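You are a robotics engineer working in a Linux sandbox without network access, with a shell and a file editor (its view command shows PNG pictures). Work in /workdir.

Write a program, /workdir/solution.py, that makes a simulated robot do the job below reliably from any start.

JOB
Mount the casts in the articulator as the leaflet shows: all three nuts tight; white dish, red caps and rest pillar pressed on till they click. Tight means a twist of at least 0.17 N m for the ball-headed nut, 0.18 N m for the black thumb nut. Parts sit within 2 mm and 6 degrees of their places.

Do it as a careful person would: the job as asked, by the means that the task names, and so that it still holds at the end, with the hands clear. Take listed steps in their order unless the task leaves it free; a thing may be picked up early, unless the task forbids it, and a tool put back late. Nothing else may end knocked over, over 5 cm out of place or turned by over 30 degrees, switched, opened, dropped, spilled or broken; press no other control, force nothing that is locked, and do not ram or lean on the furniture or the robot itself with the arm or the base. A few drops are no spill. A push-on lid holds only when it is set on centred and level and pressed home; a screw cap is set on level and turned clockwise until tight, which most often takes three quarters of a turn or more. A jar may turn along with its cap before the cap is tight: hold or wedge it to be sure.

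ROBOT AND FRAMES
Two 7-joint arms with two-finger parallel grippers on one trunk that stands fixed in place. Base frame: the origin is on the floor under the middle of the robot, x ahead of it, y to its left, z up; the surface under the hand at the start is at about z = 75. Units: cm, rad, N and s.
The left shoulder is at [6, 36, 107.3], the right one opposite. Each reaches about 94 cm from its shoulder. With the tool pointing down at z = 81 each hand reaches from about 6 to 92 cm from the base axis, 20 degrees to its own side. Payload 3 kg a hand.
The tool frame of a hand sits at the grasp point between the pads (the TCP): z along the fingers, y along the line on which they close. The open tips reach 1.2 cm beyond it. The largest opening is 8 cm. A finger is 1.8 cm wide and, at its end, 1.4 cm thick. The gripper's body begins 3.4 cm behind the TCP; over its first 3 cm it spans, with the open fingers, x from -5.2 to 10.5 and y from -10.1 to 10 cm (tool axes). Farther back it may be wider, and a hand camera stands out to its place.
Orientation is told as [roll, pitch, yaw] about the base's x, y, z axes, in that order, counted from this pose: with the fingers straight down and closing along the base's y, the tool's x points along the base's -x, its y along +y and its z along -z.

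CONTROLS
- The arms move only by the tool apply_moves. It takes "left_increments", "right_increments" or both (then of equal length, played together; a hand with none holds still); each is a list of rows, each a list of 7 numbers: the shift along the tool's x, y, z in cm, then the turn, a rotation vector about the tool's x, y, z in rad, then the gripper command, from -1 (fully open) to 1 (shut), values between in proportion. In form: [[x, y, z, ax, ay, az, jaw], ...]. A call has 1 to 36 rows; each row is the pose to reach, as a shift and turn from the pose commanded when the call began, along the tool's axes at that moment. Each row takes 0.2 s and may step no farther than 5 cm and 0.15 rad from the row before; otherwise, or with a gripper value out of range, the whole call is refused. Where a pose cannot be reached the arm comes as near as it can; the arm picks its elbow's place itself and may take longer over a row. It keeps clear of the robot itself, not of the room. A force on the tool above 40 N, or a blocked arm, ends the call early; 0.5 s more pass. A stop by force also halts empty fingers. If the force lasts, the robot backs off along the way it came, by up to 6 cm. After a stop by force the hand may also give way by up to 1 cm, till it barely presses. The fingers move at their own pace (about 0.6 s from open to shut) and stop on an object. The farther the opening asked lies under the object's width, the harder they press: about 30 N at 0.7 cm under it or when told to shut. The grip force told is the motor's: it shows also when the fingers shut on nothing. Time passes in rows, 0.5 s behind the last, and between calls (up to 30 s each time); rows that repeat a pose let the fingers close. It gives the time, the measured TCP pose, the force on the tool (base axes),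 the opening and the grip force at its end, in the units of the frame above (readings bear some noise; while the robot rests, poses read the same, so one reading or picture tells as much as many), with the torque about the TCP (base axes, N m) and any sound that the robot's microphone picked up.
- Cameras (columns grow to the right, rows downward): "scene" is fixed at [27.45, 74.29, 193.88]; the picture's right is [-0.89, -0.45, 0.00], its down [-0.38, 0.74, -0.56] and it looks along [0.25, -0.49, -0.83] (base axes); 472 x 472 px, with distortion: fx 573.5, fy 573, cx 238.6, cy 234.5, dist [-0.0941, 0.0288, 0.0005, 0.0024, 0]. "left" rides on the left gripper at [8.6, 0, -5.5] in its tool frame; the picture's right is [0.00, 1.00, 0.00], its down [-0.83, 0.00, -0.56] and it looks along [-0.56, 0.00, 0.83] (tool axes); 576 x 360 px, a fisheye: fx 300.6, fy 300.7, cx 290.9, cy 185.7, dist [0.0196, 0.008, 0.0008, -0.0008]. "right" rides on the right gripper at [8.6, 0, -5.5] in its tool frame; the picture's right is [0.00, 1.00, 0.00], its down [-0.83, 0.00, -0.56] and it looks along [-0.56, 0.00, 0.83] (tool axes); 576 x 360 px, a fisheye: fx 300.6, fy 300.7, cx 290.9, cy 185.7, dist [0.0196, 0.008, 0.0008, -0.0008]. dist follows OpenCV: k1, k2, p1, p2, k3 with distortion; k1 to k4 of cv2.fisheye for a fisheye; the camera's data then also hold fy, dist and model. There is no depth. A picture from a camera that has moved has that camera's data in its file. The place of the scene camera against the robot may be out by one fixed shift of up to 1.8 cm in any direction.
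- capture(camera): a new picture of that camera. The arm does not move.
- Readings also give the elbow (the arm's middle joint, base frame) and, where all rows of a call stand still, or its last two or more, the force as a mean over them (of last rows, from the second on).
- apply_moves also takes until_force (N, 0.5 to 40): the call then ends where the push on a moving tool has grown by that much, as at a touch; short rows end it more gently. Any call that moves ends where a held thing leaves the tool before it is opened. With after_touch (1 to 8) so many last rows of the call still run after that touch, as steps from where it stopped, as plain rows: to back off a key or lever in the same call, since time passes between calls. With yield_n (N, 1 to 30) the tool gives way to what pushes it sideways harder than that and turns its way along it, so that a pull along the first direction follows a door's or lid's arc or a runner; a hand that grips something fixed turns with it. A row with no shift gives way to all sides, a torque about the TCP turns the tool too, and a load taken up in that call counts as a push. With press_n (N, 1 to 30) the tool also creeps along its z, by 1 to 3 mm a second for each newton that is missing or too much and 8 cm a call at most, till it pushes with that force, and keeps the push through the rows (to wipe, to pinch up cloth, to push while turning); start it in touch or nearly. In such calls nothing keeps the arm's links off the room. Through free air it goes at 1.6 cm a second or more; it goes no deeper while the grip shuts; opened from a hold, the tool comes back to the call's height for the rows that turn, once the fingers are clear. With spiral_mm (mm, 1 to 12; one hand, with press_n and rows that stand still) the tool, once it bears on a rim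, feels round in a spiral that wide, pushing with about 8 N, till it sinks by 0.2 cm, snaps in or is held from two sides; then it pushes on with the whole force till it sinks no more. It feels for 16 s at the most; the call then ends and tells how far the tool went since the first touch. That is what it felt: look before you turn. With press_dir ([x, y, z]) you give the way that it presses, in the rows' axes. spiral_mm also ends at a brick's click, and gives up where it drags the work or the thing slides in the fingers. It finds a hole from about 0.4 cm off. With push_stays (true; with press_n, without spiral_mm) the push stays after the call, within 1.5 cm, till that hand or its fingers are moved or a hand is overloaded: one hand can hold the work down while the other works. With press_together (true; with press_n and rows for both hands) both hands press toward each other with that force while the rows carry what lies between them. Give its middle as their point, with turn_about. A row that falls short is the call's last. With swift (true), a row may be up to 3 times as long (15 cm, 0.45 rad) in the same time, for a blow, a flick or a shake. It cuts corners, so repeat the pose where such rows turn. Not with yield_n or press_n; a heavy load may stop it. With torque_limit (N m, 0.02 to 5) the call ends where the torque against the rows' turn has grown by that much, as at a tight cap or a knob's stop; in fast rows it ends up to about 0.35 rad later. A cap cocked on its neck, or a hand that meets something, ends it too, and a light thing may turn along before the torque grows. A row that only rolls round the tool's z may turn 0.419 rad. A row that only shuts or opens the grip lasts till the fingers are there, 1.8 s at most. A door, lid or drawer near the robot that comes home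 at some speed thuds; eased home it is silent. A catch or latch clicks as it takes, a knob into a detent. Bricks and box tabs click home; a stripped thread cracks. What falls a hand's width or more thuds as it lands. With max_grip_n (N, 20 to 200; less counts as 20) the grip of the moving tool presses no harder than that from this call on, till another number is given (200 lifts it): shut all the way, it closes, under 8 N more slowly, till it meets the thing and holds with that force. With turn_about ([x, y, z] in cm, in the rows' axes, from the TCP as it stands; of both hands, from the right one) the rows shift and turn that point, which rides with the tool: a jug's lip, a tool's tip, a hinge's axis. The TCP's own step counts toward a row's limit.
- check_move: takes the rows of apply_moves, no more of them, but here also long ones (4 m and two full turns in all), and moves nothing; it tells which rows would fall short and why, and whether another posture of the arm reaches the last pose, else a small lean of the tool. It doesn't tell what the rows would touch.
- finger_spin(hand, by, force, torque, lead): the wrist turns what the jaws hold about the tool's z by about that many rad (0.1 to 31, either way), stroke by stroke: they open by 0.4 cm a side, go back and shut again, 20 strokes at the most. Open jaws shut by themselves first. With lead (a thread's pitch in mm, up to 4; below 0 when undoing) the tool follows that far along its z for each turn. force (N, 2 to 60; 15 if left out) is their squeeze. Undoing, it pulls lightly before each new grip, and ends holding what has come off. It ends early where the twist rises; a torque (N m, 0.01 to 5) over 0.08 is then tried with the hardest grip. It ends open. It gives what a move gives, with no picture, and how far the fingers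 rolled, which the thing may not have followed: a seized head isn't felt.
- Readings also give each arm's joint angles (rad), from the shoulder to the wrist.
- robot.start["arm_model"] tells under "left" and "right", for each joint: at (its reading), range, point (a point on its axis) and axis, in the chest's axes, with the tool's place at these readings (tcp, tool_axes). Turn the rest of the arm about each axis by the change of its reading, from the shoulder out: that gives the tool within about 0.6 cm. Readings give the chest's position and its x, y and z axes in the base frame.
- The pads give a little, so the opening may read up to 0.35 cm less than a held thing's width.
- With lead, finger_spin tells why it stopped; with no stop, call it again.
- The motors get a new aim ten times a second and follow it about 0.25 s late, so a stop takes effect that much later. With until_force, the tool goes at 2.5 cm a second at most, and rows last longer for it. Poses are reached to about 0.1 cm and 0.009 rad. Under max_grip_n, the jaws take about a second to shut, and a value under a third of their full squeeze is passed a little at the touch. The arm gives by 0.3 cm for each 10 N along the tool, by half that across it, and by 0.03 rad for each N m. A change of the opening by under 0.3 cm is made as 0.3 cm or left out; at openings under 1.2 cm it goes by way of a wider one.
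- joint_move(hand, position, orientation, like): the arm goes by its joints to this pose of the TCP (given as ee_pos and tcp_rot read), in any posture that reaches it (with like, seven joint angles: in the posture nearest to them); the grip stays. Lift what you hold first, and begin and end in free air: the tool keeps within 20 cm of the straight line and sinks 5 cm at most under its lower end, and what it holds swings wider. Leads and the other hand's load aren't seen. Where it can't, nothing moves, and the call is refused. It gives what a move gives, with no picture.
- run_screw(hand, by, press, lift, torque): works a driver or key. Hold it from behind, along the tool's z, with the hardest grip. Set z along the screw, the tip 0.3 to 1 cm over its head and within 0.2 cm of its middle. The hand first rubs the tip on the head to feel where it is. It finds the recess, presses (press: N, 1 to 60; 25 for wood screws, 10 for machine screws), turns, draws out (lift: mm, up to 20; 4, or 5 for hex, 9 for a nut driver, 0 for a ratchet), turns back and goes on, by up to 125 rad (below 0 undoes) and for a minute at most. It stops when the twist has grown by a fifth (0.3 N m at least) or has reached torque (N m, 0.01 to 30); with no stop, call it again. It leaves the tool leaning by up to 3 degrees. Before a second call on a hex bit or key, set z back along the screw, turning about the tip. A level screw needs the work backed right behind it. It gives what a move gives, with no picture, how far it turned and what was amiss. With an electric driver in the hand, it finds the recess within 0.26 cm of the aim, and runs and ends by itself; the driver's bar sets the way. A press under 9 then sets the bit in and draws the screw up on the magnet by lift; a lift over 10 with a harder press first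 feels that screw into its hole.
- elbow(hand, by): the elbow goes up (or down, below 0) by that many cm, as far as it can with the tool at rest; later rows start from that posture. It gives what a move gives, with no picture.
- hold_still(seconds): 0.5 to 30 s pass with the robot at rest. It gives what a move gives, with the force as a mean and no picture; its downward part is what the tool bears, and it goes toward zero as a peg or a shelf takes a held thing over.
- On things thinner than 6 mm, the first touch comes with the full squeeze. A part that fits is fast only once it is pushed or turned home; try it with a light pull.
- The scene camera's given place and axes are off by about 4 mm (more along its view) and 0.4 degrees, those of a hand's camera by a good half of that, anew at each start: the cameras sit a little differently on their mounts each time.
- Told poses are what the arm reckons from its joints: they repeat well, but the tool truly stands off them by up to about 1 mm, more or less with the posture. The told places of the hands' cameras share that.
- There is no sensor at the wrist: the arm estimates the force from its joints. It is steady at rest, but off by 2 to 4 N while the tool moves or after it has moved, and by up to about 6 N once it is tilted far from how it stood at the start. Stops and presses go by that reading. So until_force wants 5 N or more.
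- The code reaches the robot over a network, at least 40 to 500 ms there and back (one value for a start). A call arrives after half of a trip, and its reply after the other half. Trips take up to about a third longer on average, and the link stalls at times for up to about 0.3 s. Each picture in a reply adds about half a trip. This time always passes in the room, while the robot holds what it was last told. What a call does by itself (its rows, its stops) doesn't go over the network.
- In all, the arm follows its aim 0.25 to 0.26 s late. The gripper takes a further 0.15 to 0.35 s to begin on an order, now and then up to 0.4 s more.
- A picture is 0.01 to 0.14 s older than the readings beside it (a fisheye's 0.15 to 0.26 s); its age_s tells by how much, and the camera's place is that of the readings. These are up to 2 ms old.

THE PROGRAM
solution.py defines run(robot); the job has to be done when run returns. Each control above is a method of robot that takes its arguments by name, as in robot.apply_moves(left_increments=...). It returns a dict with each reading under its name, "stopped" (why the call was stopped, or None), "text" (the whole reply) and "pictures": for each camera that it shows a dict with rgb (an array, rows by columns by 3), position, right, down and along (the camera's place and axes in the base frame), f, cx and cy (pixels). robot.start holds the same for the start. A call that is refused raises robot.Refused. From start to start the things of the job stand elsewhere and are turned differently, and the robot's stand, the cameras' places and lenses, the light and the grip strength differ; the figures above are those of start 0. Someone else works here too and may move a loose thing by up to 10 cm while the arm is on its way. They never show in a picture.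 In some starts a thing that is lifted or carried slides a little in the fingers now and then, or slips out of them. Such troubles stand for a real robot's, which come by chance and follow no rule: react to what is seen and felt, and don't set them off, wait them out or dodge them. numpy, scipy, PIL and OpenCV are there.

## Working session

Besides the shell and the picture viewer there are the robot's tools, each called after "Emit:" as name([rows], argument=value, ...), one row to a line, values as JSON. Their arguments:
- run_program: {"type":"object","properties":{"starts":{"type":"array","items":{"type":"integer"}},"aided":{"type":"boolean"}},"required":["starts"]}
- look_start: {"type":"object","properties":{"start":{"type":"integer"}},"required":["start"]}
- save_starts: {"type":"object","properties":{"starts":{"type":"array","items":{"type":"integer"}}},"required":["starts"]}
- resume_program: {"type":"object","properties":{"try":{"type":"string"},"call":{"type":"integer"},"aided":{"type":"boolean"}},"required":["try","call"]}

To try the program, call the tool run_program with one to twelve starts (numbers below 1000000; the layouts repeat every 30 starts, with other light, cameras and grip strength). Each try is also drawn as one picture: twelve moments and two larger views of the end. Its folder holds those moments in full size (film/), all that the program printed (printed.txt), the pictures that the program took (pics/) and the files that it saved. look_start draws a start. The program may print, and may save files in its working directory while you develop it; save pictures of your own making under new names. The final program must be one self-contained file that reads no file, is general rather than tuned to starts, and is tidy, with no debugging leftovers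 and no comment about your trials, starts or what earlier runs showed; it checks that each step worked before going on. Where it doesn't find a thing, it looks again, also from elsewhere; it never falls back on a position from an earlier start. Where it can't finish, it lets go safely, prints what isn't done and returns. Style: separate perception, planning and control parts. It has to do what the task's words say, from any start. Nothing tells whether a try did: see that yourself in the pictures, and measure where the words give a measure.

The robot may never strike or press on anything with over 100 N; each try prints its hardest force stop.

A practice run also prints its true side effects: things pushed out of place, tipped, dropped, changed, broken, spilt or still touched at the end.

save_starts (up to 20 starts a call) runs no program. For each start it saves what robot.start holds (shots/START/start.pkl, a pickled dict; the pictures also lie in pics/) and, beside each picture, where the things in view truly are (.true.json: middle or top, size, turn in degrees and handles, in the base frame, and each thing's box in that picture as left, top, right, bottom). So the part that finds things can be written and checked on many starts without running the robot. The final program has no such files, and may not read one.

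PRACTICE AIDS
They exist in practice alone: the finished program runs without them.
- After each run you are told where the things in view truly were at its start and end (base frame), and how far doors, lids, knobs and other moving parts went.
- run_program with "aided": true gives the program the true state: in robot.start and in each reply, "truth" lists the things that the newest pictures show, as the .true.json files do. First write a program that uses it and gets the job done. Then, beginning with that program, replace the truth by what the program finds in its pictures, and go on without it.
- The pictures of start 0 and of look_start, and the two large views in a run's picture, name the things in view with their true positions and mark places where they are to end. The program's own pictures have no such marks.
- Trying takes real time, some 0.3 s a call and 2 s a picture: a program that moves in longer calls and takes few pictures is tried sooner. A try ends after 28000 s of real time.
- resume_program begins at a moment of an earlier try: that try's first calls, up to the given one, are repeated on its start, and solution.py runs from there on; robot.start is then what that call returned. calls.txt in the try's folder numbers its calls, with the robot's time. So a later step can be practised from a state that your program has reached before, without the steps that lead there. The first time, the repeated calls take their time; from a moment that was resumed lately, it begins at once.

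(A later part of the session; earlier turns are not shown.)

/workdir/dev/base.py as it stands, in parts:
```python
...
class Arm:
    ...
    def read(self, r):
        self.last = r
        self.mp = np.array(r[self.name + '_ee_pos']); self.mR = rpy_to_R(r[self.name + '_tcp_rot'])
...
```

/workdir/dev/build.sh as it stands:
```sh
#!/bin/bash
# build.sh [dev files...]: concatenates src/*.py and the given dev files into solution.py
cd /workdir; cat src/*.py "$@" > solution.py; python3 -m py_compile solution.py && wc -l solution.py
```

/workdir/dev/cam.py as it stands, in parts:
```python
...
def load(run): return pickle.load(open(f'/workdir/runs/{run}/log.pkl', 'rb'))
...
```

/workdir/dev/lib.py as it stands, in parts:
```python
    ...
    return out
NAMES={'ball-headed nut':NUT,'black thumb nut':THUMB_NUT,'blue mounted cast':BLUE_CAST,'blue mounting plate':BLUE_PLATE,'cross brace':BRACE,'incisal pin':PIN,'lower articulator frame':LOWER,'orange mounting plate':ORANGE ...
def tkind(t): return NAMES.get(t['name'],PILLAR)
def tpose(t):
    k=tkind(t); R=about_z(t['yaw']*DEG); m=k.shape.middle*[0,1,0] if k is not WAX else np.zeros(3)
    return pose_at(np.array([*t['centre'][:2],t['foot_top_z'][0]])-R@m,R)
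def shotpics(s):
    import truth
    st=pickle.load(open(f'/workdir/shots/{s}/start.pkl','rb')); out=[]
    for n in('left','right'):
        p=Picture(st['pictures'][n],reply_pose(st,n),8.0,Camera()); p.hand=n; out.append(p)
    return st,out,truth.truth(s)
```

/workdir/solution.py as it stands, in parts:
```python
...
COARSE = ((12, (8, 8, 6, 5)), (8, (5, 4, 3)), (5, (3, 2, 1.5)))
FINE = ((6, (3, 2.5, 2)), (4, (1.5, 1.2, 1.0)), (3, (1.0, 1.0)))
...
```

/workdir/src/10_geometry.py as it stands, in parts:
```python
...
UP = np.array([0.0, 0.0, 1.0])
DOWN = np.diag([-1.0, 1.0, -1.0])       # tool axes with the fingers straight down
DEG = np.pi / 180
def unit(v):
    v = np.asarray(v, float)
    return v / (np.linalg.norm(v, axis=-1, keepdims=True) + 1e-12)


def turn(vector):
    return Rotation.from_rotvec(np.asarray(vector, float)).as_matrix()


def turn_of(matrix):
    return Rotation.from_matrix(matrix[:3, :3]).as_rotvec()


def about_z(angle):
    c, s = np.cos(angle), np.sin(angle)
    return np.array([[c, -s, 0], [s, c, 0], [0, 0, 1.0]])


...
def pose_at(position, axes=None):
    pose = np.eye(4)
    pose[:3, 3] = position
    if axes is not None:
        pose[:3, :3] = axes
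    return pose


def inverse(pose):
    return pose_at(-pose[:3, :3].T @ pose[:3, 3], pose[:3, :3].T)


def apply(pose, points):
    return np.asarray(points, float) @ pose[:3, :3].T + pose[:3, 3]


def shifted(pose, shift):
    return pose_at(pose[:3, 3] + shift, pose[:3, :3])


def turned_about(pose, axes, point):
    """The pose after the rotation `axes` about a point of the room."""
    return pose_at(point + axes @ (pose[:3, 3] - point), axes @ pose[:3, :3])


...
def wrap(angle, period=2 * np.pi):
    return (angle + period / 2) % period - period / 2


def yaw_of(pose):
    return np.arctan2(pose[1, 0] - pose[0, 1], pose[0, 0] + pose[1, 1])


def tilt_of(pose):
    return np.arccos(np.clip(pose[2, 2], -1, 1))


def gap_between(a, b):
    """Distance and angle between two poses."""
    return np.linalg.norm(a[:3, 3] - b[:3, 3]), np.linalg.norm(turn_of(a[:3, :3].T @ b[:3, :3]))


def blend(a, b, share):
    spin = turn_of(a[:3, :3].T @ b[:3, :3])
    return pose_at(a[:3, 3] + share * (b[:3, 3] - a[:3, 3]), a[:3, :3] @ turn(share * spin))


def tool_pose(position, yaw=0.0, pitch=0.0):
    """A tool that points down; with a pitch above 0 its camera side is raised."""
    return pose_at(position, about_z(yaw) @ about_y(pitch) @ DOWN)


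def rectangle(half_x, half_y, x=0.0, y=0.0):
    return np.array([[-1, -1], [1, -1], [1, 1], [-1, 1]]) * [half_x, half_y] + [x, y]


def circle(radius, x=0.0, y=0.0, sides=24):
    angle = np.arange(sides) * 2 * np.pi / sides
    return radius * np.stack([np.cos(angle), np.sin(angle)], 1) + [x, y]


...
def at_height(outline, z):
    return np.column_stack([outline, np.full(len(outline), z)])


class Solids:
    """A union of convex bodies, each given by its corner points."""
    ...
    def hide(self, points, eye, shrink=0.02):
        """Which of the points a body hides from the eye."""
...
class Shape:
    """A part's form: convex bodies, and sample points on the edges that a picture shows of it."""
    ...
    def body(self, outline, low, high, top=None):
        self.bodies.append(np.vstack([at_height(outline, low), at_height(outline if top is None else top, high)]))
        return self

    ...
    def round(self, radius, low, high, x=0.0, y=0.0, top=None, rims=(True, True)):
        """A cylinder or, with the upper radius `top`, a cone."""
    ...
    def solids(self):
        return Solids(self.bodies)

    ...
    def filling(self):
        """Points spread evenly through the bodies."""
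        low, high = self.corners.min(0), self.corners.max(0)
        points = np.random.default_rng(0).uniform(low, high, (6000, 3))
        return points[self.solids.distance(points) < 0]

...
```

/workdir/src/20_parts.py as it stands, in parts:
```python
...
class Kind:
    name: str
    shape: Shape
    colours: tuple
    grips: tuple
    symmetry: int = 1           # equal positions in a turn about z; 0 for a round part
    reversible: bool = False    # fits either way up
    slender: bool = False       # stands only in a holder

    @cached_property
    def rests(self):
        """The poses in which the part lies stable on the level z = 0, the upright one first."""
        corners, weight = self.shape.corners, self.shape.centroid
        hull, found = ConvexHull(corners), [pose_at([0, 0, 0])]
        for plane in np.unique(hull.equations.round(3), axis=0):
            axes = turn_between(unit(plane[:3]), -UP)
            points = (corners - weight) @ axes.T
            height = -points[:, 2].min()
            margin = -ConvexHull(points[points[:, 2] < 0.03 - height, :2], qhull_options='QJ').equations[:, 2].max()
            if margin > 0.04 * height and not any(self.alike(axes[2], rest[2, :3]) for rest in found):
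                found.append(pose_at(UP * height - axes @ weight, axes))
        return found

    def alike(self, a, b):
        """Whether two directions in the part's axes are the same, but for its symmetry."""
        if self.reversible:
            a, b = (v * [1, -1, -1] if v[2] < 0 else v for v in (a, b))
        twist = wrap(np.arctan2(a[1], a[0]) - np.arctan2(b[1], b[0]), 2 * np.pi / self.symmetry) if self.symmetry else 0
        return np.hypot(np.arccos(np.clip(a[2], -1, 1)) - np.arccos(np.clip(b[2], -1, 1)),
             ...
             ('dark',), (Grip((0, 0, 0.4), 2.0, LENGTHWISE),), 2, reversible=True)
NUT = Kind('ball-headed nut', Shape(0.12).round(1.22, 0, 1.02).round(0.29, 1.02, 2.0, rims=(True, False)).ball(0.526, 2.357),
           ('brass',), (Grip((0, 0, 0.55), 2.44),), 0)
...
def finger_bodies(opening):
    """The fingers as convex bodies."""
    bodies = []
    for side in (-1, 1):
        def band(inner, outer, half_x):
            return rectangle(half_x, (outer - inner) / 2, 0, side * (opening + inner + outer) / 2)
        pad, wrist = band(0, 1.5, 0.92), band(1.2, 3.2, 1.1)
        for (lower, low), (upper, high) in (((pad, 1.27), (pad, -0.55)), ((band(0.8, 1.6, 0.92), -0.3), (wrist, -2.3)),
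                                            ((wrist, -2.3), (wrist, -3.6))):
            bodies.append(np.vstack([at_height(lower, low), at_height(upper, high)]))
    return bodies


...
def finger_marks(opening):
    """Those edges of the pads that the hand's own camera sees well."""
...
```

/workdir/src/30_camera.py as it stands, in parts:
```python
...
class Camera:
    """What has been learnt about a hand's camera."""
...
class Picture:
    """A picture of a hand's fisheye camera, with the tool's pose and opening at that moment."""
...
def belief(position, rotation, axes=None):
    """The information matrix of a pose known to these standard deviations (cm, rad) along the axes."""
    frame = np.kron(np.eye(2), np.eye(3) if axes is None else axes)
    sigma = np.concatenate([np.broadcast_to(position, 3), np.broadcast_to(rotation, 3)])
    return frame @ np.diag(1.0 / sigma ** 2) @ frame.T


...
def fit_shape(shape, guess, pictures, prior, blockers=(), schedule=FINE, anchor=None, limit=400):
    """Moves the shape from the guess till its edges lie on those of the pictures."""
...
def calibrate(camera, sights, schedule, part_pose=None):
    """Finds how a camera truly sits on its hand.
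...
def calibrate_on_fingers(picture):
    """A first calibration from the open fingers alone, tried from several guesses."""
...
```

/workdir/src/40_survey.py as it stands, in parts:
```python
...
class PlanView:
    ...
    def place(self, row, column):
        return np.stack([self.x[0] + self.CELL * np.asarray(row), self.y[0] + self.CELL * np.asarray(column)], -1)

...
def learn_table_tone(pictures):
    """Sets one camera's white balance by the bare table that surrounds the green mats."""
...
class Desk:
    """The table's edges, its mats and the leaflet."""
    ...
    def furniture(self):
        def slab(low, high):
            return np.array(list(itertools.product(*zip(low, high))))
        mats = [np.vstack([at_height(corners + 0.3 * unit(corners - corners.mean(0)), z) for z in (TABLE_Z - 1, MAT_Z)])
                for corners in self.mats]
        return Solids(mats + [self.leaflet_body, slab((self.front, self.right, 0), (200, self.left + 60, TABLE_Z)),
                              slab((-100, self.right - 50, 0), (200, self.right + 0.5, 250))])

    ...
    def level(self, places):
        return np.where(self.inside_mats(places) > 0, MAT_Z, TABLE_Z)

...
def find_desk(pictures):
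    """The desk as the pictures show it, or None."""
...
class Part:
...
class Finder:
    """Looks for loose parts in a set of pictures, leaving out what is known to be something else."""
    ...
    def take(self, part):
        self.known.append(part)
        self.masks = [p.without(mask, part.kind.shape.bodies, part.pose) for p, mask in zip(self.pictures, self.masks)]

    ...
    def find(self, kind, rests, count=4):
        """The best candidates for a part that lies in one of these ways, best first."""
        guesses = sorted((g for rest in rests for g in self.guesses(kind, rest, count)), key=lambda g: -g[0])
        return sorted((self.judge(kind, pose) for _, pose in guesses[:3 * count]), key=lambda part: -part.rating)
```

```bash
cd /workdir; cat > src/50_kinematics.py <<'E'


# =============================================================================
# Planning: what an arm reaches, and where its hand has room
# =============================================================================

class Kinematics:
    """An arm's joints, and the elbow-up posture in which it reaches a pose."""

    FLANGE, WRIST_OFFSET = 21.0, 8.8    # from the TCP back to the wrist's level, and from there aside to the wrist
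    STRETCH = (22.5, 70.3)              # usable distances from shoulder to wrist

    def __init__(self, start, name):
        model = start['arm_model'][name]
        chest = pose_at(start['chest position'], np.array(start['chest axes']).T)
        self.side = 1 if name == 'left' else -1
        self.home = np.array(model['at'])
        self.limits = np.array(model['range'])
        self.pivots = apply(chest, model['point'])
        self.axes = unit(np.array(model['axis']) @ chest[:3, :3].T)
        self.tool = chest @ pose_at(model['tcp'], Rotation.from_matrix(np.array(model['tool_axes']).T).as_matrix())
        self.shoulder = self.pivots[0]

    def forward(self, joints):
        """The tool's pose, and a point and the direction of each joint's axis."""
        spins = turn(self.axes * (joints - self.home)[:, None])
        axes, shift = np.eye(3), np.zeros(3)
        pivots, directions = np.empty((7, 3)), np.empty((7, 3))
        for k in range(7):
            pivots[k], directions[k] = axes @ self.pivots[k] + shift, axes @ self.axes[k]
            axes = axes @ spins[k]
            shift = pivots[k] - axes @ self.pivots[k]
        return pose_at(shift, axes) @ self.tool, pivots, directions

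    def estimate(self, tools):
        """For many poses at once: about how far the arm stretches, and the angle of its last joint."""
        along = tools[..., :3, 2]
        behind = tools[..., :3, 3] - self.FLANGE * along - self.shoulder
        forearm = unit(behind * [1, 1, 0]) - 0.4 * UP
        aside = unit(forearm - (forearm * along).sum(-1, keepdims=True) * along)
        twist = self.side * np.arctan2(-(aside * tools[..., :3, 1]).sum(-1), -(aside * tools[..., :3, 0]).sum(-1))
        middle = self.limits[6].mean()
        return np.linalg.norm(behind - self.WRIST_OFFSET * aside, axis=-1), middle + wrap(twist - middle)

    def strain(self, tools):
        """How awkward each pose is for the arm; infinite where it is out of reach."""
        stretch, twist = self.estimate(tools)
        spare = np.minimum(twist - self.limits[6, 0], self.limits[6, 1] - twist)
        strain = (np.maximum(stretch - 65, 0) / 3) ** 2 + (np.maximum(28 - stretch, 0) / 4) ** 2 + np.maximum(0.8 - spare, 0)
        reached = ((stretch > self.STRETCH[0]) & (stretch < self.STRETCH[1]) & (spare > 0.15)
                   & (self.side * tools[..., 1, 3] > -24))
        return np.where(reached, strain, np.inf)

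    def posture(self, pose):
        """Joint angles for the pose, well inside their ranges and with the elbow up, or None."""
        behind = apply(pose, [0, 0, -self.FLANGE]) - self.shoulder
        joints = np.array([-self.side * np.arctan2(behind[1], behind[0]), 0.4, 0.0, 2.0, 0.0, 0.7, self.estimate(pose)[1]])
        stiffness = np.diag([1e-4, 1e-4, 2e-2, 1e-4, 2e-3, 1e-4, 1e-4])
        for _ in range(40):
            tool, pivots, directions = self.forward(joints)
            error = np.concatenate([(pose[:3, 3] - tool[:3, 3]) / 40, turn_of(pose[:3, :3] @ tool[:3, :3].T)])
            if np.linalg.norm(error) < 3e-3:
                return joints
            jacobian = np.hstack([np.cross(directions, tool[:3, 3] - pivots) / 40, directions]).T
            step = np.linalg.solve(jacobian.T @ jacobian + stiffness, jacobian.T @ error)
            joints += step * min(1.0, 0.6 / np.abs(step).max())
            joints = np.clip(joints, np.maximum(self.limits[:, 0] + 0.1, [-9, -9, -0.5, 0.7, -1.6, -9, -9]),
                             np.minimum(self.limits[:, 1] - [0.1, 0.1, 0.1, 0.03, 0.1, 0.1, 0.1], [9, 9, 0.5, 9, 1.6, 9, 9]))
        return None


@lru_cache(64)
def hand_model(opening):
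    """The fingers and the rest of the hand as solids, and points on both with the room that each needs."""
    def box(x, y, z):
        return np.array(list(itertools.product(x, y, z)))
    fingers = finger_bodies(opening)
    rest = [box((-2.3, 2.3), (-10.1, 10.1), (-3.5, -10)), box((-5.2, -2), (-1.8, 1.8), (-4.3, -8.2)),
            np.vstack([box((7.8, 10.6), (-2, 2), (-4.9, -8.5)), box((2, 3), (-2, 2), (-8, -11))]),
            np.vstack([at_height(circle(radius, sides=8), z) for radius, z in ((4.8, -10), (7.0, -15), (7.0, -28))])]
    points = np.vstack([body + share * (np.roll(body, 1, 0) - body) for body in fingers + rest for share in (0, 0.5)])
    return Solids(fingers), Solids(rest), points, np.where(points[:, 2] > -3.4, 0.08, 0.45)


class Obstacles:
    """The desk, and points on everything that stands on it, each with the room to be left round it."""

    def __init__(self, desk, clouds):
        self.desk = desk
        self.points = np.vstack([np.zeros((0, 3))] + [points for points, _ in clouds])
        self.slack = np.concatenate([[]] + [np.full(len(points), slack) for points, slack in clouds])

    def admit(self, tool, opening, margin=0.0, load=None):
        """Whether the hand, and the shape that it holds at a pose in the tool's axes, touch nothing."""
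        fingers, rest, points, room = hand_model(round(float(opening), 1))
        if (self.desk.furniture.distance(apply(tool, points)) - room).min() < margin:
            return False
        local = apply(inverse(tool), self.points)
        near = (np.abs(local[:, :2]).max(1) < 12.5 + margin) & (local[:, 2] < 2 + margin)
        low = near & (np.abs(local[:, 0]) < 2 + margin)
        high = near & (local[:, 2] < margin - 2)
        if low.any() and (fingers.distance(local[low]) - self.slack[low]).min() < margin:
            return False
        if high.any() and (rest.distance(local[high]) - self.slack[high]).min() < margin + 0.3:
            return False
        return load is None or self.admit_part(load[0], tool @ load[1], margin)

    def admit_part(self, shape, pose, margin):
        if self.desk.furniture.distance(apply(pose, shape.corners)).min() < margin:
            return False
        local = apply(inverse(pose), self.points)
        near = np.linalg.norm(local - shape.middle, axis=1) < shape.radius + margin + 1
        return not near.any() or (shape.solids.distance(local[near]) - self.slack[near]).min() > margin

    def admit_descent(self, tool, opening):
        """Whether the hand can come straight down to the pose, and leave it straight up."""
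        return all(self.admit(shifted(tool, UP * lift), opening) for lift in (0, 1.3, 2.6, 4, 6))


def route(kinematics, start, twist, goal, obstacles, opening, load=None):
    """Poses that lead from the start, with the last joint at `twist`, over the obstacles to the goal, as low as is safe."""
    spin = yaw_of(goal[:3, :3] @ start[:3, :3].T)
    wanted = kinematics.side * (kinematics.estimate(goal)[1] - twist)
    spin += 2 * np.pi * np.round((wanted - spin) / (2 * np.pi))
    unspun = pose_at(goal[:3, 3], about_z(-spin) @ goal[:3, :3])
    distance, lean = gap_between(start, unspun)
    count = int(max(distance / 2.5, (abs(spin) + lean) / 0.13)) + 1
    poses, heights = [], []
    for share in np.linspace(0, 1, count + 1):
        pose = blend(start, unspun, share)
        pose[:3, :3] = about_z(share * spin) @ pose[:3, :3]
        lift = next((h for h in np.arange(0, 36, 1.0) if obstacles.admit(shifted(pose, UP * h), opening, 0.7, load)), 0)
        poses.append(pose)
        heights.append(pose[2, 3] + lift if lift else 0.0)
    heights = ndimage.maximum_filter1d(heights, 3)
    heights = np.minimum(np.maximum.accumulate(heights), np.maximum.accumulate(heights[::-1])[::-1])
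    return [shifted(pose, UP * max(0, z - pose[2, 3])) for pose, z in zip(poses, heights)] + [goal]
E
cat > src/55_plan.py <<'E'


# =============================================================================
# Planning: grasps, and the moves that bring a part to its place
# =============================================================================

@dataclass
class Scene:
    """What is known of the desk and of all the parts."""
    desk: Desk
    frame: Part
    loose: list = field(default_factory=list)
    mounted: list = field(default_factory=list)     # parts, with their poses in the lower frame's axes
    fixtures: list = field(default_factory=list)    # clouds of points on holders and ribs

    def articulator(self):
        return [self.frame] + [Part(part.kind, self.frame.pose @ part.pose) for part in self.mounted]

    def others(self, part=None):
        return [other for other in self.articulator() + self.loose if other is not part]

    def obstacles(self, without=None):
        clouds = [(apply(part.pose, part.kind.shape.skin), 0.4 if part in self.loose else 0.08) for part in self.others(without)]
        return Obstacles(self.desk, clouds + [(points, 0.1) for points in self.fixtures])


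@dataclass
class Grasps:
    """Many grasps of one kind of part: the tool's poses in the part's axes, the widths, and how poor each hold is."""
    tools: np.ndarray
    widths: np.ndarray
    costs: np.ndarray


PAD_POINTS = ((0, 0.3), (0, 0.6), (0, 0.8), (0, 0.92), (0.3, 0.7), (-0.3, 0.7), (0.5, 0.92), (-0.5, 0.92))
PITCHES = np.arange(-180, 180, 7.5) * DEG
YAWS = np.arange(24) * 15 * DEG


@lru_cache(None)
def grasps_of(kind):
    rows = []
    for rank, grip in enumerate(kind.grips):
        for pitch, (x, z) in itertools.product(PITCHES, PAD_POINTS):
            tool = tool_pose([0, 0, 0], np.pi / 2, pitch) @ pose_at([-x, 0, -z])
            for bearing in grip.bearings or YAWS:
                rows.append((pose_at(grip.point, about_z(bearing)) @ tool, grip.width, 0.5 * rank + z + 4 * abs(x)))
    return Grasps(*map(np.array, zip(*rows)))


def fits_in_hand(kind, grasp, width):
    """Whether the hand touches the part with its pads alone."""
    fingers, rest, _, _ = hand_model(round(width + 0.5, 1))
    local = apply(inverse(grasp), kind.shape.skin)
    return fingers.distance(local).min() > 0 and rest.distance(local).min() > 0.3


def effort(arm, tools):
    """How much each tool pose is to be avoided, for its slant and for the arm's sake."""
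    roll, lean = np.arcsin(np.abs(tools[..., 2, 1]).clip(0, 1)), np.arccos((-tools[..., 2, 2]).clip(-1, 1))
    corners = np.array([[0, 0, 1.2], [10.6, 0, -4.9], [-5.2, 0, -4.3], [0, 10.1, -3.5], [0, -10.1, -3.5]])
    heights = tools[..., 2, :3] @ corners.T + tools[..., 2, 3, None]
    heights[..., 0] -= 0.9 * np.abs(tools[..., 2, 0])
    cost = (lean / (25 * DEG)) ** 2 + (roll / (8 * DEG)) ** 2 + arm.kinematics.strain(tools)
    return np.where((lean < 56 * DEG) & (heights.min(-1) > TABLE_Z), cost, np.inf)


def steadied(kind, pose):
    """The same pose of a round part, turned about its own axis so that its x is level."""
    if kind.symmetry or np.hypot(pose[2, 0], pose[2, 1]) < 1e-3:
        return pose
    return pose @ pose_at([0, 0, 0], about_z(np.arctan2(-pose[2, 0], pose[2, 1])))


def equivalents(kind, pose, upside_down=False):
    """All the poses in which the part looks and fits the same."""
    yaws = np.arange(kind.symmetry) * 2 * np.pi / kind.symmetry if kind.symmetry else YAWS
    return np.array([pose @ pose_at([0, 0, 0], about_z(yaw)) for yaw in yaws])


@dataclass
class Move:
    """One arm takes a part by a grasp and brings it to a target."""
    arm: object
    grasp: np.ndarray       # the tool's pose in the part's axes
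    width: float
    opening: float          # with which the fingers come down
    target: np.ndarray      # the part's pose at the end
    final: bool             # the target is its place in the articulator, not a stop on the way


class Planner:
    """Chooses how to move one part: straight to its place if a grasp allows that, else to where one will."""

    def __init__(self, arms, scene, part, place=None, axial=False, shunned=()):
        self.arms, self.scene, self.kind, self.axial, self.shunned = arms, scene, part.kind, axial, shunned
        self.pose = part.pose
        self.goals = None if place is None else equivalents(part.kind, place)
        self.grasps = grasps_of(part.kind)
        self.obstacles = scene.obstacles(without=part)
        self.known = {}

    def pick_costs(self, arm, pose):
        tools = pose @ self.grasps.tools
        costs = self.grasps.costs + effort(arm, tools)
        for name, axes in self.shunned:
            costs += 6.0 * (name == arm.name) * (np.einsum('nij,ij->n', tools[:, :3, :3], axes) > 2.85)
        return costs

    def direct_options(self, arm, pose):
        """Costs, grasp numbers and goal numbers of the ways from this pose straight to the part's place."""
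        costs = self.pick_costs(arm, pose)
        usable = np.isfinite(costs) & (self.grasps.tools[:, 2, 2] < (-0.999 if self.axial else -0.55))
        numbers = np.flatnonzero(usable)
        tools = self.goals[:, None] @ self.grasps.tools[numbers]
        facing = tools[..., :3, 0] @ self.scene.frame.pose[:3, 1]
        total = costs[numbers] + 2 * effort(arm, tools) + 0.8 * (1 + facing)
        goal, grasp = np.nonzero(np.isfinite(total))
        return total[goal, grasp], numbers[grasp], goal

    def feasible(self, arm, tool, opening):
        key = (arm.name, round(opening, 1), tool[:3].round(2).tobytes())
        if key not in self.known:
            joints = arm.kinematics.posture(tool) if self.obstacles.admit_descent(tool, opening) else None
            self.known[key] = (joints is not None
                               and arm.kinematics.forward(joints)[1][3:6, 1].min() > self.scene.desk.right + 9)
        return self.known[key]

    def pick_opening(self, arm, number):
        """The widest opening with which this grasp can be taken, or None."""
        key = (arm.name, number)
        if key not in self.known:
            grasp, width = self.grasps.tools[number], self.grasps.widths[number]
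            openings = [min(8.0, width + spare) for spare in (1.8, 1.2, 0.7)]
            good = self.feasible(arm, self.pose @ grasp, openings[-1]) and fits_in_hand(self.kind, grasp, width)
            self.known[key] = next(o for o in openings if self.feasible(arm, self.pose @ grasp, o)) if good else None
        return self.known[key]

    def move_for(self, arm, number, target, final):
        grasp, width, opening = self.grasps.tools[number], self.grasps.widths[number], self.pick_opening(arm, number)
        if opening and self.feasible(arm, target @ grasp, min(8.0, width + RELEASE_SPARE)):
            return Move(arm, grasp, width, opening, target, final)
        return None

    def direct(self, limit=np.inf):
        options = [(cost, k, number, goal) for k, arm in enumerate(self.arms)
                   for cost, number, goal in zip(*self.direct_options(arm, self.pose)) if cost < limit]
        for _, k, number, goal in sorted(options)[:20000]:
            move = self.move_for(self.arms[k], number, self.goals[goal], True)
            if move:
                return move
        return None


RELEASE_SPARE = 0.9
E
python3 - <<'E'
p='/workdir/src/10_geometry.py'; s=open(p).read()
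s=s.replace('''    @cached_property
    def centroid(self):''','''    @cached_property
    def skin(self):
        """Points on the surface, about 0.4 cm apart."""
        low, high = self.corners.min(0) + 0.01, self.corners.max(0) - 0.01
        grid = np.stack(np.meshgrid(*(np.linspace(a, b, int((b - a) / 0.1) + 2) for a, b in zip(low, high))), -1).reshape(-1, 3)
        depth = np.concatenate([self.solids.distance(chunk) for chunk in np.array_split(grid, len(grid) // 20000 + 1)])
        outer = grid[(depth < 0) & (depth > -0.11)][np.argsort(-depth[(depth < 0) & (depth > -0.11)])]
        points = np.vstack([self.corners, outer])
        return points[np.unique(np.floor(points / 0.45), axis=0, return_index=True)[1]]

    @cached_property
    def centroid(self):''')
open(p,'w').write(s)
p='/workdir/src/20_parts.py'; s=open(p).read()
s=s.replace("pad, wrist = band(0, 1.5, 0.92), band(1.2, 3.2, 1.1)","pad, wrist = band(0, 1.5, 0.9), band(1.2, 3.2, 1.1)").replace("(pad, 1.27)","(pad, 1.22)")
open(p,'w').write(s)
E
cd dev; python3 - <<'E'
from lib import *
import time
t=time.time(); print([len(k.shape.skin) for k in NAMES.values()],time.time()-t); t=time.time()
print([len(grasps_of(k).tools) for k in NAMES.values()],time.time()-t)
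st=shotpics(0)[0]; K=Kinematics(st,'right'); rng=np.random.default_rng(0); E=[]; n=0; bad=0;t=time.time()
for i in range(600):
    p=tool_pose([rng.uniform(25,95),rng.uniform(-55,20),77],rng.uniform(-3.2,3.2),rng.uniform(-.7,.9))
    if not np.isfinite(K.strain(p)): continue
    q=K.posture(p); n+=1
    if q is None: bad+=1; continue
    s,tw=K.estimate(p); E.append([s-np.linalg.norm(K.forward(q)[1][5]-K.shoulder),tw-q[6],q[2],q[4]])
print(n,bad,(time.time()-t)/n,np.percentile(E,[1,10,50,90,99],axis=0).T.round(2))
E
```

```text
[112, 132, 795, 308, 312, 152, 1724, 320, 104, 276, 220, 1017, 144, 815] 0.6205925941467285
[9216, 9216, 9984, 9216, 768, 9216, 768, 9216, 9216, 768, 1536, 768, 9216, 768] 0.584038257598877
355 42 0.0015306922751413266 [[-5.07 -2.58 -0.21  0.04  0.14]
 [-0.87 -0.4   0.02  0.53  0.94]
 [-0.32 -0.06  0.    0.07  0.2 ]
 [-1.4  -0.69  0.03  0.91  1.35]]
```

```bash
cd /workdir; cat >> src/55_plan.py <<'E'


def sight_lines(arm, point, distance):
    """Tool poses from which the hand's camera sees the point from this distance, and the slant of each sight."""
    poses, slants = [], []
    for yaw, pitch, slant in itertools.product(YAWS, np.array([-30, -15, 0, 15, 30, 45]) * DEG, (-0.2, 0.0, 0.15)):
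        tool = tool_pose([0, 0, 0], yaw, pitch)
        poses.append(shifted(tool, point - apply(tool @ arm.mount, distance * np.array([0, np.sin(slant), np.cos(slant)]))))
        slants.append(slant)
    return np.array(poses), np.array(slants)


def viewpoints(arm, scene, part, last, count=2):
    """Tool poses that show the part from different sides; the final one is turned much like `last`."""
    shape = part.kind.shape
    upright = part.kind.slender and tilt_of(part.pose) < 0.5
    point = apply(part.pose, [0, 0, shape.corners[:, 2].max() - 2.5]) if upright else part.middle
    poses, slants = sight_lines(arm, point, 12.5 + (2.0 if upright else shape.radius))
    sights = unit((poses @ arm.mount)[:, :3, 3] - point)
    base = 0.6 * effort(arm, poses) + 3 * np.abs(slants) + 30 * (sights[:, 2] - 0.83) ** 2
    twists = arm.kinematics.estimate(poses)[1]
    obstacles, chosen = scene.obstacles(), []
    screens = [other for other in scene.others(part) if np.linalg.norm(other.middle - point) < 22]
    probes = apply(part.pose, shape.filling[:20])
    while len(chosen) < count:
        costs = base + 1.5 * np.abs(twists - arm.kinematics.estimate(poses[chosen[-1]] if chosen else last)[1])
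        for k in chosen:
            costs = costs + 15 * np.maximum(0.62 - np.linalg.norm(sights - sights[k], axis=1), 0)
        best = (np.inf, None)
        for k in np.argsort(costs)[:np.isfinite(costs).sum()]:
            if costs[k] >= best[0]:
                break
            if obstacles.admit(poses[k], 8.0, 0.8) and arm.kinematics.posture(poses[k]) is not None:
                eye = (poses[k] @ arm.mount)[:3, 3]
                hidden = sum(other.kind.shape.solids.hide(apply(inverse(other.pose), probes), apply(inverse(other.pose), eye)).mean()
                             for other in screens)
                best = min(best, (costs[k] + 10 * hidden, k))
        if best[1] is None:
            break
        chosen.append(best[1])
    return [poses[k] for k in chosen[::-1]]
E
cat > src/60_arm.py <<'E'


# =============================================================================
# Control: one arm
# =============================================================================

class Setback(Exception):
    """A step did not go as planned; it may be tried again after a new look."""


class Arm:
    """One arm with its gripper and camera. Poses are those of the tool in the base frame."""

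    def __init__(self, robot, name):
        self.robot, self.name = robot, name
        self.kinematics = Kinematics(robot.start, name)
        self.side = self.kinematics.side
        self.camera = Camera()
        self.jaw = -1.0
        self.reply = robot.start
        self.mount = inverse(self.pose) @ Picture(robot.start['pictures'][name], self.pose, self.opening, self.camera).told

    def _reading(self, key):
        return self.reply[f'{self.name}_{key}']

    @property
    def pose(self):
        return pose_at(self._reading('ee_pos'), Rotation.from_euler('xyz', self._reading('tcp_rot')).as_matrix() @ DOWN)

    @property
    def opening(self):
        return self._reading('gripper_width')

    @property
    def force(self):
        return np.array(self._reading('force'))

    @property
    def joints(self):
        return np.array(self._reading('joint angles'))

    def call(self, control, **arguments):
        self.reply = getattr(self.robot, control)(**arguments)
        return self.reply

    def rows(self, poses, **options):
        """Runs through the poses, one a row. Returns why it stopped early, if it did."""
        here = self.pose
        rows = [[*map(float, local[:3, 3]), *map(float, turn_of(local)), float(self.jaw)]
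                for local in (inverse(here) @ pose for pose in poses)]
        return self.call('apply_moves', **{f'{self.name}_increments': rows}, **options)['stopped']

    def follow(self, goals, step=4.0, spin=0.14, rest=0, **options):
        """Goes in straight lines through the goals. Returns why it stopped early, if it did."""
        poses, last = [], self.pose
        for goal in goals:
            distance, angle = gap_between(last, goal)
            count = int(np.ceil(max(distance / step, angle / spin) - 1e-3))
            poses += [blend(last, goal, (k + 1) / count) for k in range(count)]
            last = goal
        poses += [last] * max(rest, 1 - len(poses))
        for first in range(0, len(poses), 36):
            batch = poses[first:first + 36]
            distance, angle = gap_between(self.pose, batch[0])
            if distance > 4.9 or angle > 0.149:
                return self.follow(poses[first:], 0.7 * step, 0.7 * spin, **options) if first else 'out of step'
            stopped = self.rows(batch, **options)
            if stopped:
                return stopped
            distance, angle = gap_between(self.pose, batch[-1])
            if distance > 0.8 or angle > 0.06:
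                return 'fell short'
        return None

    def go(self, goals, **options):
        stopped = self.follow(goals, **options)
        if stopped:
            raise Setback(f'the {self.name} arm stopped on its way ({stopped})')

    def travel(self, goal, obstacles, load=None):
        """Goes to the goal over whatever stands between."""
        opening = self.opening if load else max(self.opening, 4 * (1 - self.jaw))
        self.go(route(self.kinematics, self.pose, self.joints[6], goal, obstacles, opening, load), rest=1)

    def aim_jaws(self, opening):
        """Sets the opening that the fingers take up with the next rows."""
        self.jaw = float(np.clip(1 - opening / 4, -1, 1))

    def set_jaws(self, opening, **options):
        self.aim_jaws(opening)
        return self.rows([self.pose] * 3, **options)

    def picture(self):
        reply = self.robot.capture(camera=self.name)
        return Picture(reply['pictures'][self.name], self.pose, self.opening, self.camera)
E
cat > dev/recorder.py <<'E'


import pickle, time
_log = open('log.txt', 'a')
_t0 = time.time()
def log(*a):
    print(f'[{Recorder.count} {time.time() - _t0:.0f}s]', *[np.round(x, 2).tolist() if isinstance(x, (np.ndarray, np.floating)) else round(x, 2) if isinstance(x, float) else x for x in a], file=_log, flush=True)

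class Recorder:
    """Development only: keeps every call and reply."""
    count = 0
    def __init__(self, robot, start=None):
        self._robot, self.start, self.Refused, self.calls = robot, start or robot.start, robot.Refused, []
        self.truth = {}
    def __getattr__(self, name):
        if name.startswith('__'): raise AttributeError(name)
        def call(**kw):
            r = getattr(self._robot, name)(**kw)
            Recorder.count += 1
            self.calls.append((name, kw, r))
            return r
        return call
    def save(self):
        pickle.dump((self.start, self.calls), open('calls.pkl', 'wb'))
E
cat > dev/x_phys.py <<'E'

NAMES={'ball-headed nut':NUT,'black thumb nut':THUMB_NUT,'blue mounted cast':BLUE_CAST,'blue mounting plate':BLUE_PLATE,'cross brace':BRACE,'incisal pin':PIN,'lower articulator frame':LOWER,'orange mounting plate':ORANGE_PLATE,'red joint cap':CAP,'red wax bite':WAX,'square post':POST,'upper articulator frame':UPPER,'white incisal dish':DISH,'yellow mounted cast':YELLOW_CAST}
def tkind(t): return NAMES.get(t['name'],PILLAR)
def tpose(t):
    k=tkind(t); R=about_z(t['yaw']*DEG); m=k.shape.middle*[0,1,0] if k is not WAX else np.zeros(3)
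    return pose_at(np.array([*t['centre'][:2],t['centre'][2]-t['size'][2]/2])-R@m,R)
PLACES=[(DISH,(0,NOSE_Y,1.5),.7,'click'),(POST,(-HINGE_X,HINGE_Y,1.6),1.5,''),(POST,(HINGE_X,HINGE_Y,1.6),1.5,''),(BRACE,(0,HINGE_Y,8.45),1.7,''),
 (NUT,(-HINGE_X,HINGE_Y,9.25),.9,'screw'),(NUT,(HINGE_X,HINGE_Y,9.25),.9,'screw'),(BLUE_PLATE,(0,0,1.5),.7,''),(YELLOW_CAST,(0,0,2.5),.62,''),(WAX,(0,-.5,5.85),.5,''),(BLUE_CAST,(0,0,6.6),.5,''),
 (ORANGE_PLATE,(0,0,10.3),.62,''),(UPPER,(0,0,11.3),1.9,''),(PIN,(0,NOSE_Y,2.6),10.7,''),(THUMB_NUT,(0,0,12.3),.9,'screw'),(CAP,(-HINGE_X,HINGE_Y,12.3),.5,'click'),(CAP,(HINGE_X,HINGE_Y,12.3),.5,'click'),(PILLAR,(0,HINGE_Y,12.3),.7,'click')]
def extra(r):
    return [l for l in r['text'].split('\n') if not l.startswith(('left','right','chest','t:','truth'))]
def rel(scene,pose):
    l=inverse(scene.frame.pose)@pose; return l[:3,3].round(2).tolist(),(turn_of(l)/DEG).round(1).tolist()
def tlog(robot,scene,kind):
    for t in robot.calls[-1][2].get('truth') or []:
        if tkind(t) in(kind,LOWER) and np.linalg.norm(np.subtract(t['centre'],scene.frame.middle)[:2])<9: log('   truth',t['name'],t['centre'],t['foot_top_z'],t['yaw'],t['tilt'],apply(inverse(scene.frame.pose),t['centre']))
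def park(arm,scene):
    arm.aim_jaws(8); arm.travel(tool_pose([38,38*arm.side,107],0,.25),scene.obstacles())
def use(arm,arms,scene):
    for o in arms:
        if o is not arm and np.linalg.norm(o.pose[:3,3]-[38,38*o.side,107])>3: park(o,scene)
def see_frame(scene,pics,extra=()):
    f=fit_shape(LOWER.shape,scene.frame.pose,pics,belief([.5,.5,.08],[.002,.002,.05]),[p.blocker for p in scene.articulator()[1:]]+list(extra),COARSE[1:]+FINE)
    d=inverse(scene.frame.pose)@f.pose; log('  frame',f.score,f.seen,d[:3,3],turn_of(d)/DEG); scene.frame.pose=f.pose
def setup(robot,arms):
    for arm in arms: arm.go([tool_pose([39,34*arm.side,106],0,.25)])
    pics=[]
    for arm in arms:
        mine=[]
        for x,y in((39,34),(63,34),(63,11),(39,11)):
            arm.go([tool_pose([x,y*arm.side,106],0,.25)],rest=1); mine.append(arm.picture()); mine[-1].truth=robot.calls[-1][2]['truth']
        arm.go([tool_pose([38,38*arm.side,107],0,.25)]); learn_table_tone(mine); calibrate_on_fingers(mine[0]); pics+=mine; log(arm.name,arm.camera.mount_error[:3,3],turn_of(arm.camera.mount_error)/DEG)
    desk=find_desk(pics); T=[]
    for p in pics:
        for t in p.truth:
            if not any(o['name']==t['name'] and np.linalg.norm(np.subtract(o['centre'],t['centre']))<1 for o in T): T.append(t)
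    parts=[Part(tkind(t),tpose(t)) for t in T]; frame=[p for p in parts if p.kind is LOWER][0]; parts.remove(frame); parts=[p for p in parts if p.kind is not PILLAR]
    F=Finder(pics,desk,parts+[frame])
    for k,n in((CAP,2),(PILLAR,1)):
        while sum(p.kind is k for p in parts)<n:
            b=F.find(k,k.rests[:1] if k is CAP else k.rests[1:2])[0]; parts.append(b); F.take(b); log('found',k.name,b.middle,b.rating)
    scene=Scene(desk,frame,parts); scene.fixtures=[apply(p.pose,Shape().body(rectangle(1.1,1.1),0,2.8).skin) for p in parts if p.kind.slender]
    for arm in arms:
        use(arm,arms,scene); mine=[]
        for yaw in(-70,0,70):
            arm.travel(tool_pose(frame.middle+[0,0,12],yaw*DEG),scene.obstacles()); mine.append(arm.picture())
        see_frame(scene,mine); sc=calibrate(arm.camera,[(p,LOWER.shape,False) for p in mine]+[(mine[1],finger_marks(8.0),True)],FINE,frame.pose)
        log(arm.name,sc,arm.camera.mount_error[:3,3],turn_of(arm.camera.mount_error)/DEG); see_frame(scene,mine); tlog(robot,scene,LOWER)
    return scene
def step(robot,arms,scene,kind,at,entry,how):
    place=lambda:scene.frame.pose@pose_at(at)
    part=[p for p in scene.loose if p.kind is kind][0]; log('==',kind.name)
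    part.pose=steadied(kind,part.pose); move=Planner(arms,scene,part,place(),how=='screw').direct()
    arm=move.arm if move else arms[int(part.middle[1]<0)]; use(arm,arms,scene); arm.aim_jaws(8); pics=[]
    for v in viewpoints(arm,scene,part,part.pose@move.grasp if move else arm.pose): arm.travel(v,scene.obstacles()); pics.append(arm.picture())
    fits=[fit_shape(kind.shape,turned_about(part.pose,turn(v),part.middle),pics,belief([.5,.5,.4],[.2,.2,.2]),[o.blocker for o in scene.others(part) if np.linalg.norm(o.middle-part.middle)<15],COARSE+FINE) for v in([0,0,0],[.3,0,0],[-.3,0,0],[0,.3,0],[0,-.3,0])]
    f=max(fits,key=lambda f:f.score); log('  seen',f.score,f.scores,f.pose[:3,3],tilt_of(f.pose)/DEG,apply(f.pose,kind.shape.middle)-part.middle); part.pose=steadied(kind,f.pose)
    move=Planner([arm],scene,part,place(),how=='screw').direct()
    tool=part.pose@move.grasp; log('  move',arm.name,move.opening,'pick lean',np.arccos(-tool[2,2])/DEG,'grasp',move.grasp[:3,3],'put',rel(scene,move.target@move.grasp@pose_at([0,0,0],DOWN)))
    arm.aim_jaws(move.opening); top=apply(part.pose,kind.shape.corners)[:,2].max()
    arm.travel(shifted(tool,UP*(top+2.4-tool[2,3])),scene.obstacles()); s=arm.follow([tool],step=.6,until_force=9); log('  down',s,arm.pose[:3,3]-tool[:3,3],arm.force)
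    s=arm.set_jaws(0); log('  grip',s,arm.opening,arm._reading('finger_force'),arm.force,arm.pose[:3,3]-tool[:3,3]); hold=inverse(arm.pose)@part.pose
    scene.loose.remove(part); arm.go([shifted(arm.pose,UP*(3.6 if kind.slender else 1.5))],step=1.0)
    local=inverse(scene.frame.pose)@move.target
    def aim(h): return shifted(scene.frame.pose@local@inverse(hold),UP*h)
    for n,h in enumerate((entry+2.0,entry+.5)):
        if n==0: arm.travel(aim(h),scene.obstacles(),(kind.shape,hold))
        else: arm.go([aim(h)],step=1,rest=1)
        p=arm.picture(); see_frame(scene,[p],[(kind.shape,arm.pose@hold)])
        f=fit_shape(kind.shape,arm.pose@hold,[p],belief([.15,.04,.1],[.015,.06,.03],arm.pose[:3,:3]),(),COARSE[1:]+FINE); new=inverse(arm.pose)@f.pose
        log('  hand',f.score,f.seen,apply(new,kind.shape.middle)-apply(hold,kind.shape.middle),turn_of(new@inverse(hold))/DEG,arm.opening); hold=new; tlog(robot,scene,kind)
    arm.go([aim(entry+.4)],step=1,rest=1); f0=arm.force
    s=arm.follow([aim(-.3)],step=.2 if entry<3 else .4,until_force=8); log('  insert',s,rel(scene,arm.pose@hold),arm.force-f0,extra(arm.reply))
    down=list(map(float,arm.pose[:3,:3].T@-UP))
    if how!='screw' and (arm.pose@hold)[2,3]-aim(0)[2,3]+aim(0)[2,3]-(scene.frame.pose@local)[2,3]>.3 and how!='click':
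        s=arm.rows([arm.pose]*3,press_n=10,spiral_mm=3,press_dir=down); log('  spiral',s,rel(scene,arm.pose@hold),arm.force-f0,extra(arm.reply))
    if how=='click':
        for n in(12,20,30):
            s=arm.rows([arm.pose]*8,press_n=n,press_dir=down); log('  press',n,s,rel(scene,arm.pose@hold),arm.force-f0,extra(arm.reply))
            if 'click' in arm.reply['text']: break
    if how=='screw':
        for n in range(4):
            r=arm.call('finger_spin',hand=arm.name,by=6.3,force=20,torque=.22,lead=1.5); log('  spin',rel(scene,arm.pose@hold),arm.opening,arm.force-f0,r['stopped'],extra(r)); arm.aim_jaws(arm.opening)
            if r['stopped']: break
    arm.set_jaws(move.width+RELEASE_SPARE); log('  open',arm.opening,arm.force-f0,rel(scene,arm.pose@hold),extra(arm.reply))
    done=Part(kind,local); scene.mounted.append(done); arm.go([shifted(arm.pose,UP*5)],step=1.5); arm.aim_jaws(8); pics=[]
    me=scene.articulator()[-1]; scene.mounted.pop(); scene.loose.append(me)
    for v in viewpoints(arm,scene,me,arm.pose)[::-1]: arm.travel(v,scene.obstacles()); pics.append(arm.picture())
    scene.loose.pop(); see_frame(scene,pics,[me.blocker])
    f=fit_shape(kind.shape,scene.frame.pose@local,pics,belief([.3,.3,.3],[.05,.05,.1]),[p.blocker for p in scene.articulator()],COARSE+FINE); log('  result',f.score,f.seen,rel(scene,f.pose)); tlog(robot,scene,kind)
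    done.pose=inverse(scene.frame.pose)@f.pose if f.score>.4 else local; scene.mounted.append(done)
KINDS={k.name:k for k in list(NAMES.values())+[PILLAR]}
def freeze(arms,scene,start):
    ps=lambda L:[(p.kind.name,p.pose) for p in L]
    d=scene.desk; return dict(start=start,cams=[(a.camera.mount_error,a.camera.table_tone,a.jaw) for a in arms],desk=(d.front,d.right,d.left,d.mats,d.leaflet),frame=scene.frame.pose,loose=ps(scene.loose),mounted=ps(scene.mounted),fix=scene.fixtures,count=Recorder.count)
def run(robot):
    import os
    resume=open('/workdir/dev/resume.txt').read().split() if os.path.exists('/workdir/dev/resume.txt') else None
    S=pickle.load(open(resume[0],'rb')) if resume else None
    now=robot.start; robot=Recorder(robot,S and S['start']); arms=[Arm(robot,'left'),Arm(robot,'right')]
    try:
        if S:
            Recorder.count=S['count']; ps=lambda L:[Part(KINDS[n],p) for n,p in L]
            scene=Scene(Desk(*S['desk']),Part(LOWER,S['frame']),ps(S['loose']),ps(S['mounted']),S['fix'])
            for a,c in zip(arms,S['cams']): a.camera.mount_error,a.camera.table_tone,a.jaw=c; a.call('hold_still',seconds=.5)
        else: scene=setup(robot,arms)
        for n in range(len(scene.mounted),int(resume[1]) if resume and len(resume)>1 else LAST):
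            pickle.dump(freeze(arms,scene,robot.start),open(f'state{n}.pkl','wb')); log('state',n)
            step(robot,arms,scene,*PLACES[n])
        pickle.dump(freeze(arms,scene,robot.start),open(f'state{n+1}.pkl','wb')); log('state',n+1)
    finally:
        robot.save()
LAST=6
E
rm -f dev/resume.txt; dev/build.sh dev/recorder.py dev/x_phys.py
```

```text
1500 solution.py
```

Emit:
run_program(starts=[22], aided=true)

```text
start 22: the program crashed; ended at 86 s after 52 calls; force stops 0; side effects: none; picture: runs/009_start22/film.png
truly, at the start (base frame, cm): lower articulator frame middle [54.2, 3.5, 76.5], turned -93.0 degrees; square post middle [60.8, 36.6, 80.2], turned -89.0 degrees; square post middle [60.9, 30.1, 80.2], turned -89.0 degrees; cross brace middle [61.0, 22.1, 77.0], turned -89.0 degrees; blue mounting plate middle [54.5, 48.3, 75.8], turned 87.0 degrees; yellow mounted cast middle [51.2, 27.4, 77.6], turned -89.0 degrees; red wax bite middle [35.5, 33.1, 76.3], turned 171.0 degrees; blue mounted cast middle [36.5, 11.2, 77.5], turned -31.0 degrees; orange mounting plate middle [50.2, 20.0, 77.2], turned -15.0 degrees; upper articulator frame middle [45.0, -15.6, 76.8], turned 113.0 degrees; incisal pin middle [61.0, -35.4, 82.1], turned -93.0 degrees; ball-headed nut middle [31.7, -5.2, 76.4], turned 83.0 degrees; ball-headed nut middle [82.0, -27.4, 76.4], turned -128.0 degrees; black thumb nut middle [38.3, -39.7, 76.2], turned 57.0 degrees; white incisal dish middle [50.9, -45.5, 75.7], turned 177.0 degrees; red joint cap middle [65.9, -15.0, 76.5], turned -164.0 degrees
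truly, at the end (base frame, cm): lower articulator frame middle [54.2, 3.5, 76.5], turned -94.0 degrees; square post middle [60.8, 36.6, 80.2], turned -89.0 degrees; square post middle [60.9, 30.1, 80.2], turned -89.0 degrees; cross brace middle [61.0, 22.1, 77.0], turned -89.0 degrees; blue mounting plate middle [54.5, 48.3, 75.8], turned 87.0 degrees; yellow mounted cast middle [51.2, 27.4, 77.6], turned -89.0 degrees; red wax bite middle [35.5, 33.1, 76.3], turned 171.0 degrees; blue mounted cast middle [36.5, 11.2, 77.5], turned -31.0 degrees; orange mounting plate middle [50.2, 20.0, 77.2], turned -15.0 degrees; upper articulator frame middle [45.0, -15.6, 76.8], turned 113.0 degrees; incisal pin middle [61.0, -35.4, 82.1], turned -93.0 degrees; ball-headed nut middle [31.7, -5.2, 76.4], turned 83.0 degrees; ball-headed nut middle [82.0, -27.4, 76.4], turned -128.0 degrees; black thumb nut middle [38.3, -39.7, 76.2], turned 57.0 degrees; white incisal dish middle [48.2, 4.0, 77.3], turned 180.0 degrees; red joint cap middle [65.9, -15.0, 76.5], turned -164.0 degrees
Traceback (most recent call last):
  File "solution.py", line 1496, in run
    step(robot,arms,scene,*PLACES[n])
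    ~~~~^^^^^^^^^^^^^^^^^^^^^^^^^^^^^
  File "solution.py", line 1473, in step
    done=Part(kind,local); scene.mounted.append(done); arm.go([shifted(arm.pose,UP*5)],step=1.5); arm.aim_jaws(8); pics=[]
                                                       ~~~~~~^^^^^^^^^^^^^^^^^^^^^^^^^^^^^^^^^^^
  File "solution.py", line 1346, in go
    raise Setback(f'the {self.name} arm stopped on its way ({stopped})')
<run_path>.Setback: the right arm stopped on its way (fell short)
```

```bash
cd /workdir; cat runs/009_start22/log.txt; tail -3 runs/009_start22/calls.txt; wc -l solution.py src/*
```

```text
[11 17s] left [0.08, -0.04, 0.03] [0.01, 0.01, -0.02]
[20 28s] right [0.06, 0.04, 0.27] [0.0, 0.01, 0.01]
[20 31s] found red cap [72.98, -44.65, 75.65] 0.52
[20 31s] found rest pillar [105.74, 55.1, 75.97] 0.28
[26 45s]   frame 0.7 1.0 [0.01, -0.12, -0.12] [-0.1, -0.08, -0.58]
[26 45s] left 0.61 [0.02, -0.03, 0.06] [-0.05, 0.14, 0.12]
[26 45s]   frame 0.71 1.0 [0.01, -0.0, 0.03] [-0.12, 0.02, -0.06]
[26 45s]    truth lower articulator frame [54.2, 3.5, 76.5] [75.0, 78.1] -93.0 0 [-0.02, -0.13, 1.63]
[33 57s]   frame 0.7 1.0 [-0.01, 0.12, 0.09] [0.09, 0.07, 0.03]
[33 57s] right 0.64 [0.07, 0.03, 0.3] [-0.03, -0.08, -0.06]
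[33 57s]   frame 0.72 1.0 [0.02, -0.0, 0.0] [0.01, 0.02, 0.05]
[33 57s]    truth lower articulator frame [54.2, 3.5, 76.5] [75.0, 78.1] -93.0 0 [-0.02, -0.24, 1.55]
[33 57s] state 0
[33 57s] == white dish
[37 65s]   seen 0.66 (np.float64(0.649348118099078), np.float64(0.6530038211376257)) [50.89, -45.6, 74.96] 0.37 [-0.01, -0.1, -0.04]
[37 65s]   move right 4.6 pick lean 0.37 grasp [0.0, 0.0, 1.4] put ([0.0, -6.2, 2.9], [-0.0, 0.0, 90.0])
[39 68s]   down None [-0.0, -0.09, 0.08] [0.3, -0.2, 0.3]
[40 70s]   grip None 2.71 43.0 [1.5, -0.9, 0.2] [-0.0, -0.09, 0.04]
[43 82s]   frame 0.58 0.21 [-0.02, -0.07, 0.03] [0.06, 0.0, 0.24]
[43 82s]   hand 0.47 0.61 [-0.04, -0.1, 0.0] [-0.11, 1.66, 0.0] 2.71
[43 82s]    truth lower articulator frame [54.2, 3.5, 76.5] [75.0, 78.1] -93.0 0 [-0.01, -0.17, 1.52]
[43 82s]    truth white incisal dish [48.3, 3.7, 79.9] [79.2, 80.6] -180.0 1 [0.13, -6.08, 4.91]
[45 86s]   frame 0.5 0.19 [0.05, 0.03, -0.04] [-0.0, 0.0, -0.23]
[45 86s]   hand 0.51 0.61 [0.08, -0.03, -0.1] [0.34, -1.09, -0.02] 2.71
[45 86s]    truth lower articulator frame [54.2, 3.5, 76.5] [75.0, 78.1] -93.0 0 [-0.06, -0.2, 1.56]
[45 86s]    truth white incisal dish [48.2, 3.8, 78.5] [77.8, 79.3] -180.0 2 [0.01, -6.21, 3.55]
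[47 92s]   insert stopped in row 8 (right hand): the force on the tool changed by as much as was asked; the commanded pose now lies on the row's line, as far along as the tool got ([-0.04, -6.16, 1.76], [-0.1, 0.0, -0.1]) [1.3, 0.3, 0.5] ["stopped in row 8 (right hand): the force on the tool changed by as much as was asked; the commanded pose now lies on the row's line, as far along as the tool got"]
[48 96s]   press 12 None ([-0.04, -6.15, 1.74], [-0.1, 0.0, -0.1]) [-2.2, -3.4, 11.9] []
[49 101s]   press 20 None ([-0.04, -6.18, 1.67], [0.1, 0.0, -0.1]) [-4.3, -5.8, 19.4] ['heard: snap']
[50 105s]   press 30 None ([-0.04, -6.17, 1.66], [0.2, 0.0, -0.1]) [-7.3, -8.6, 28.8] []
[51 108s]   open 3.7 [1.5, 0.6, 0.2] ([-0.02, -6.18, 1.66], [0.2, 0.0, -0.1]) []
50 82.2 s apply_moves
51 84.4 s apply_moves
52 85.8 s apply_moves
  1500 solution.py
    12 src/00_head.py
   264 src/10_geometry.py
   169 src/20_parts.py
   245 src/30_camera.py
   245 src/40_survey.py
   137 src/50_kinematics.py
   196 src/55_plan.py
    95 src/60_arm.py
  2863 total
```

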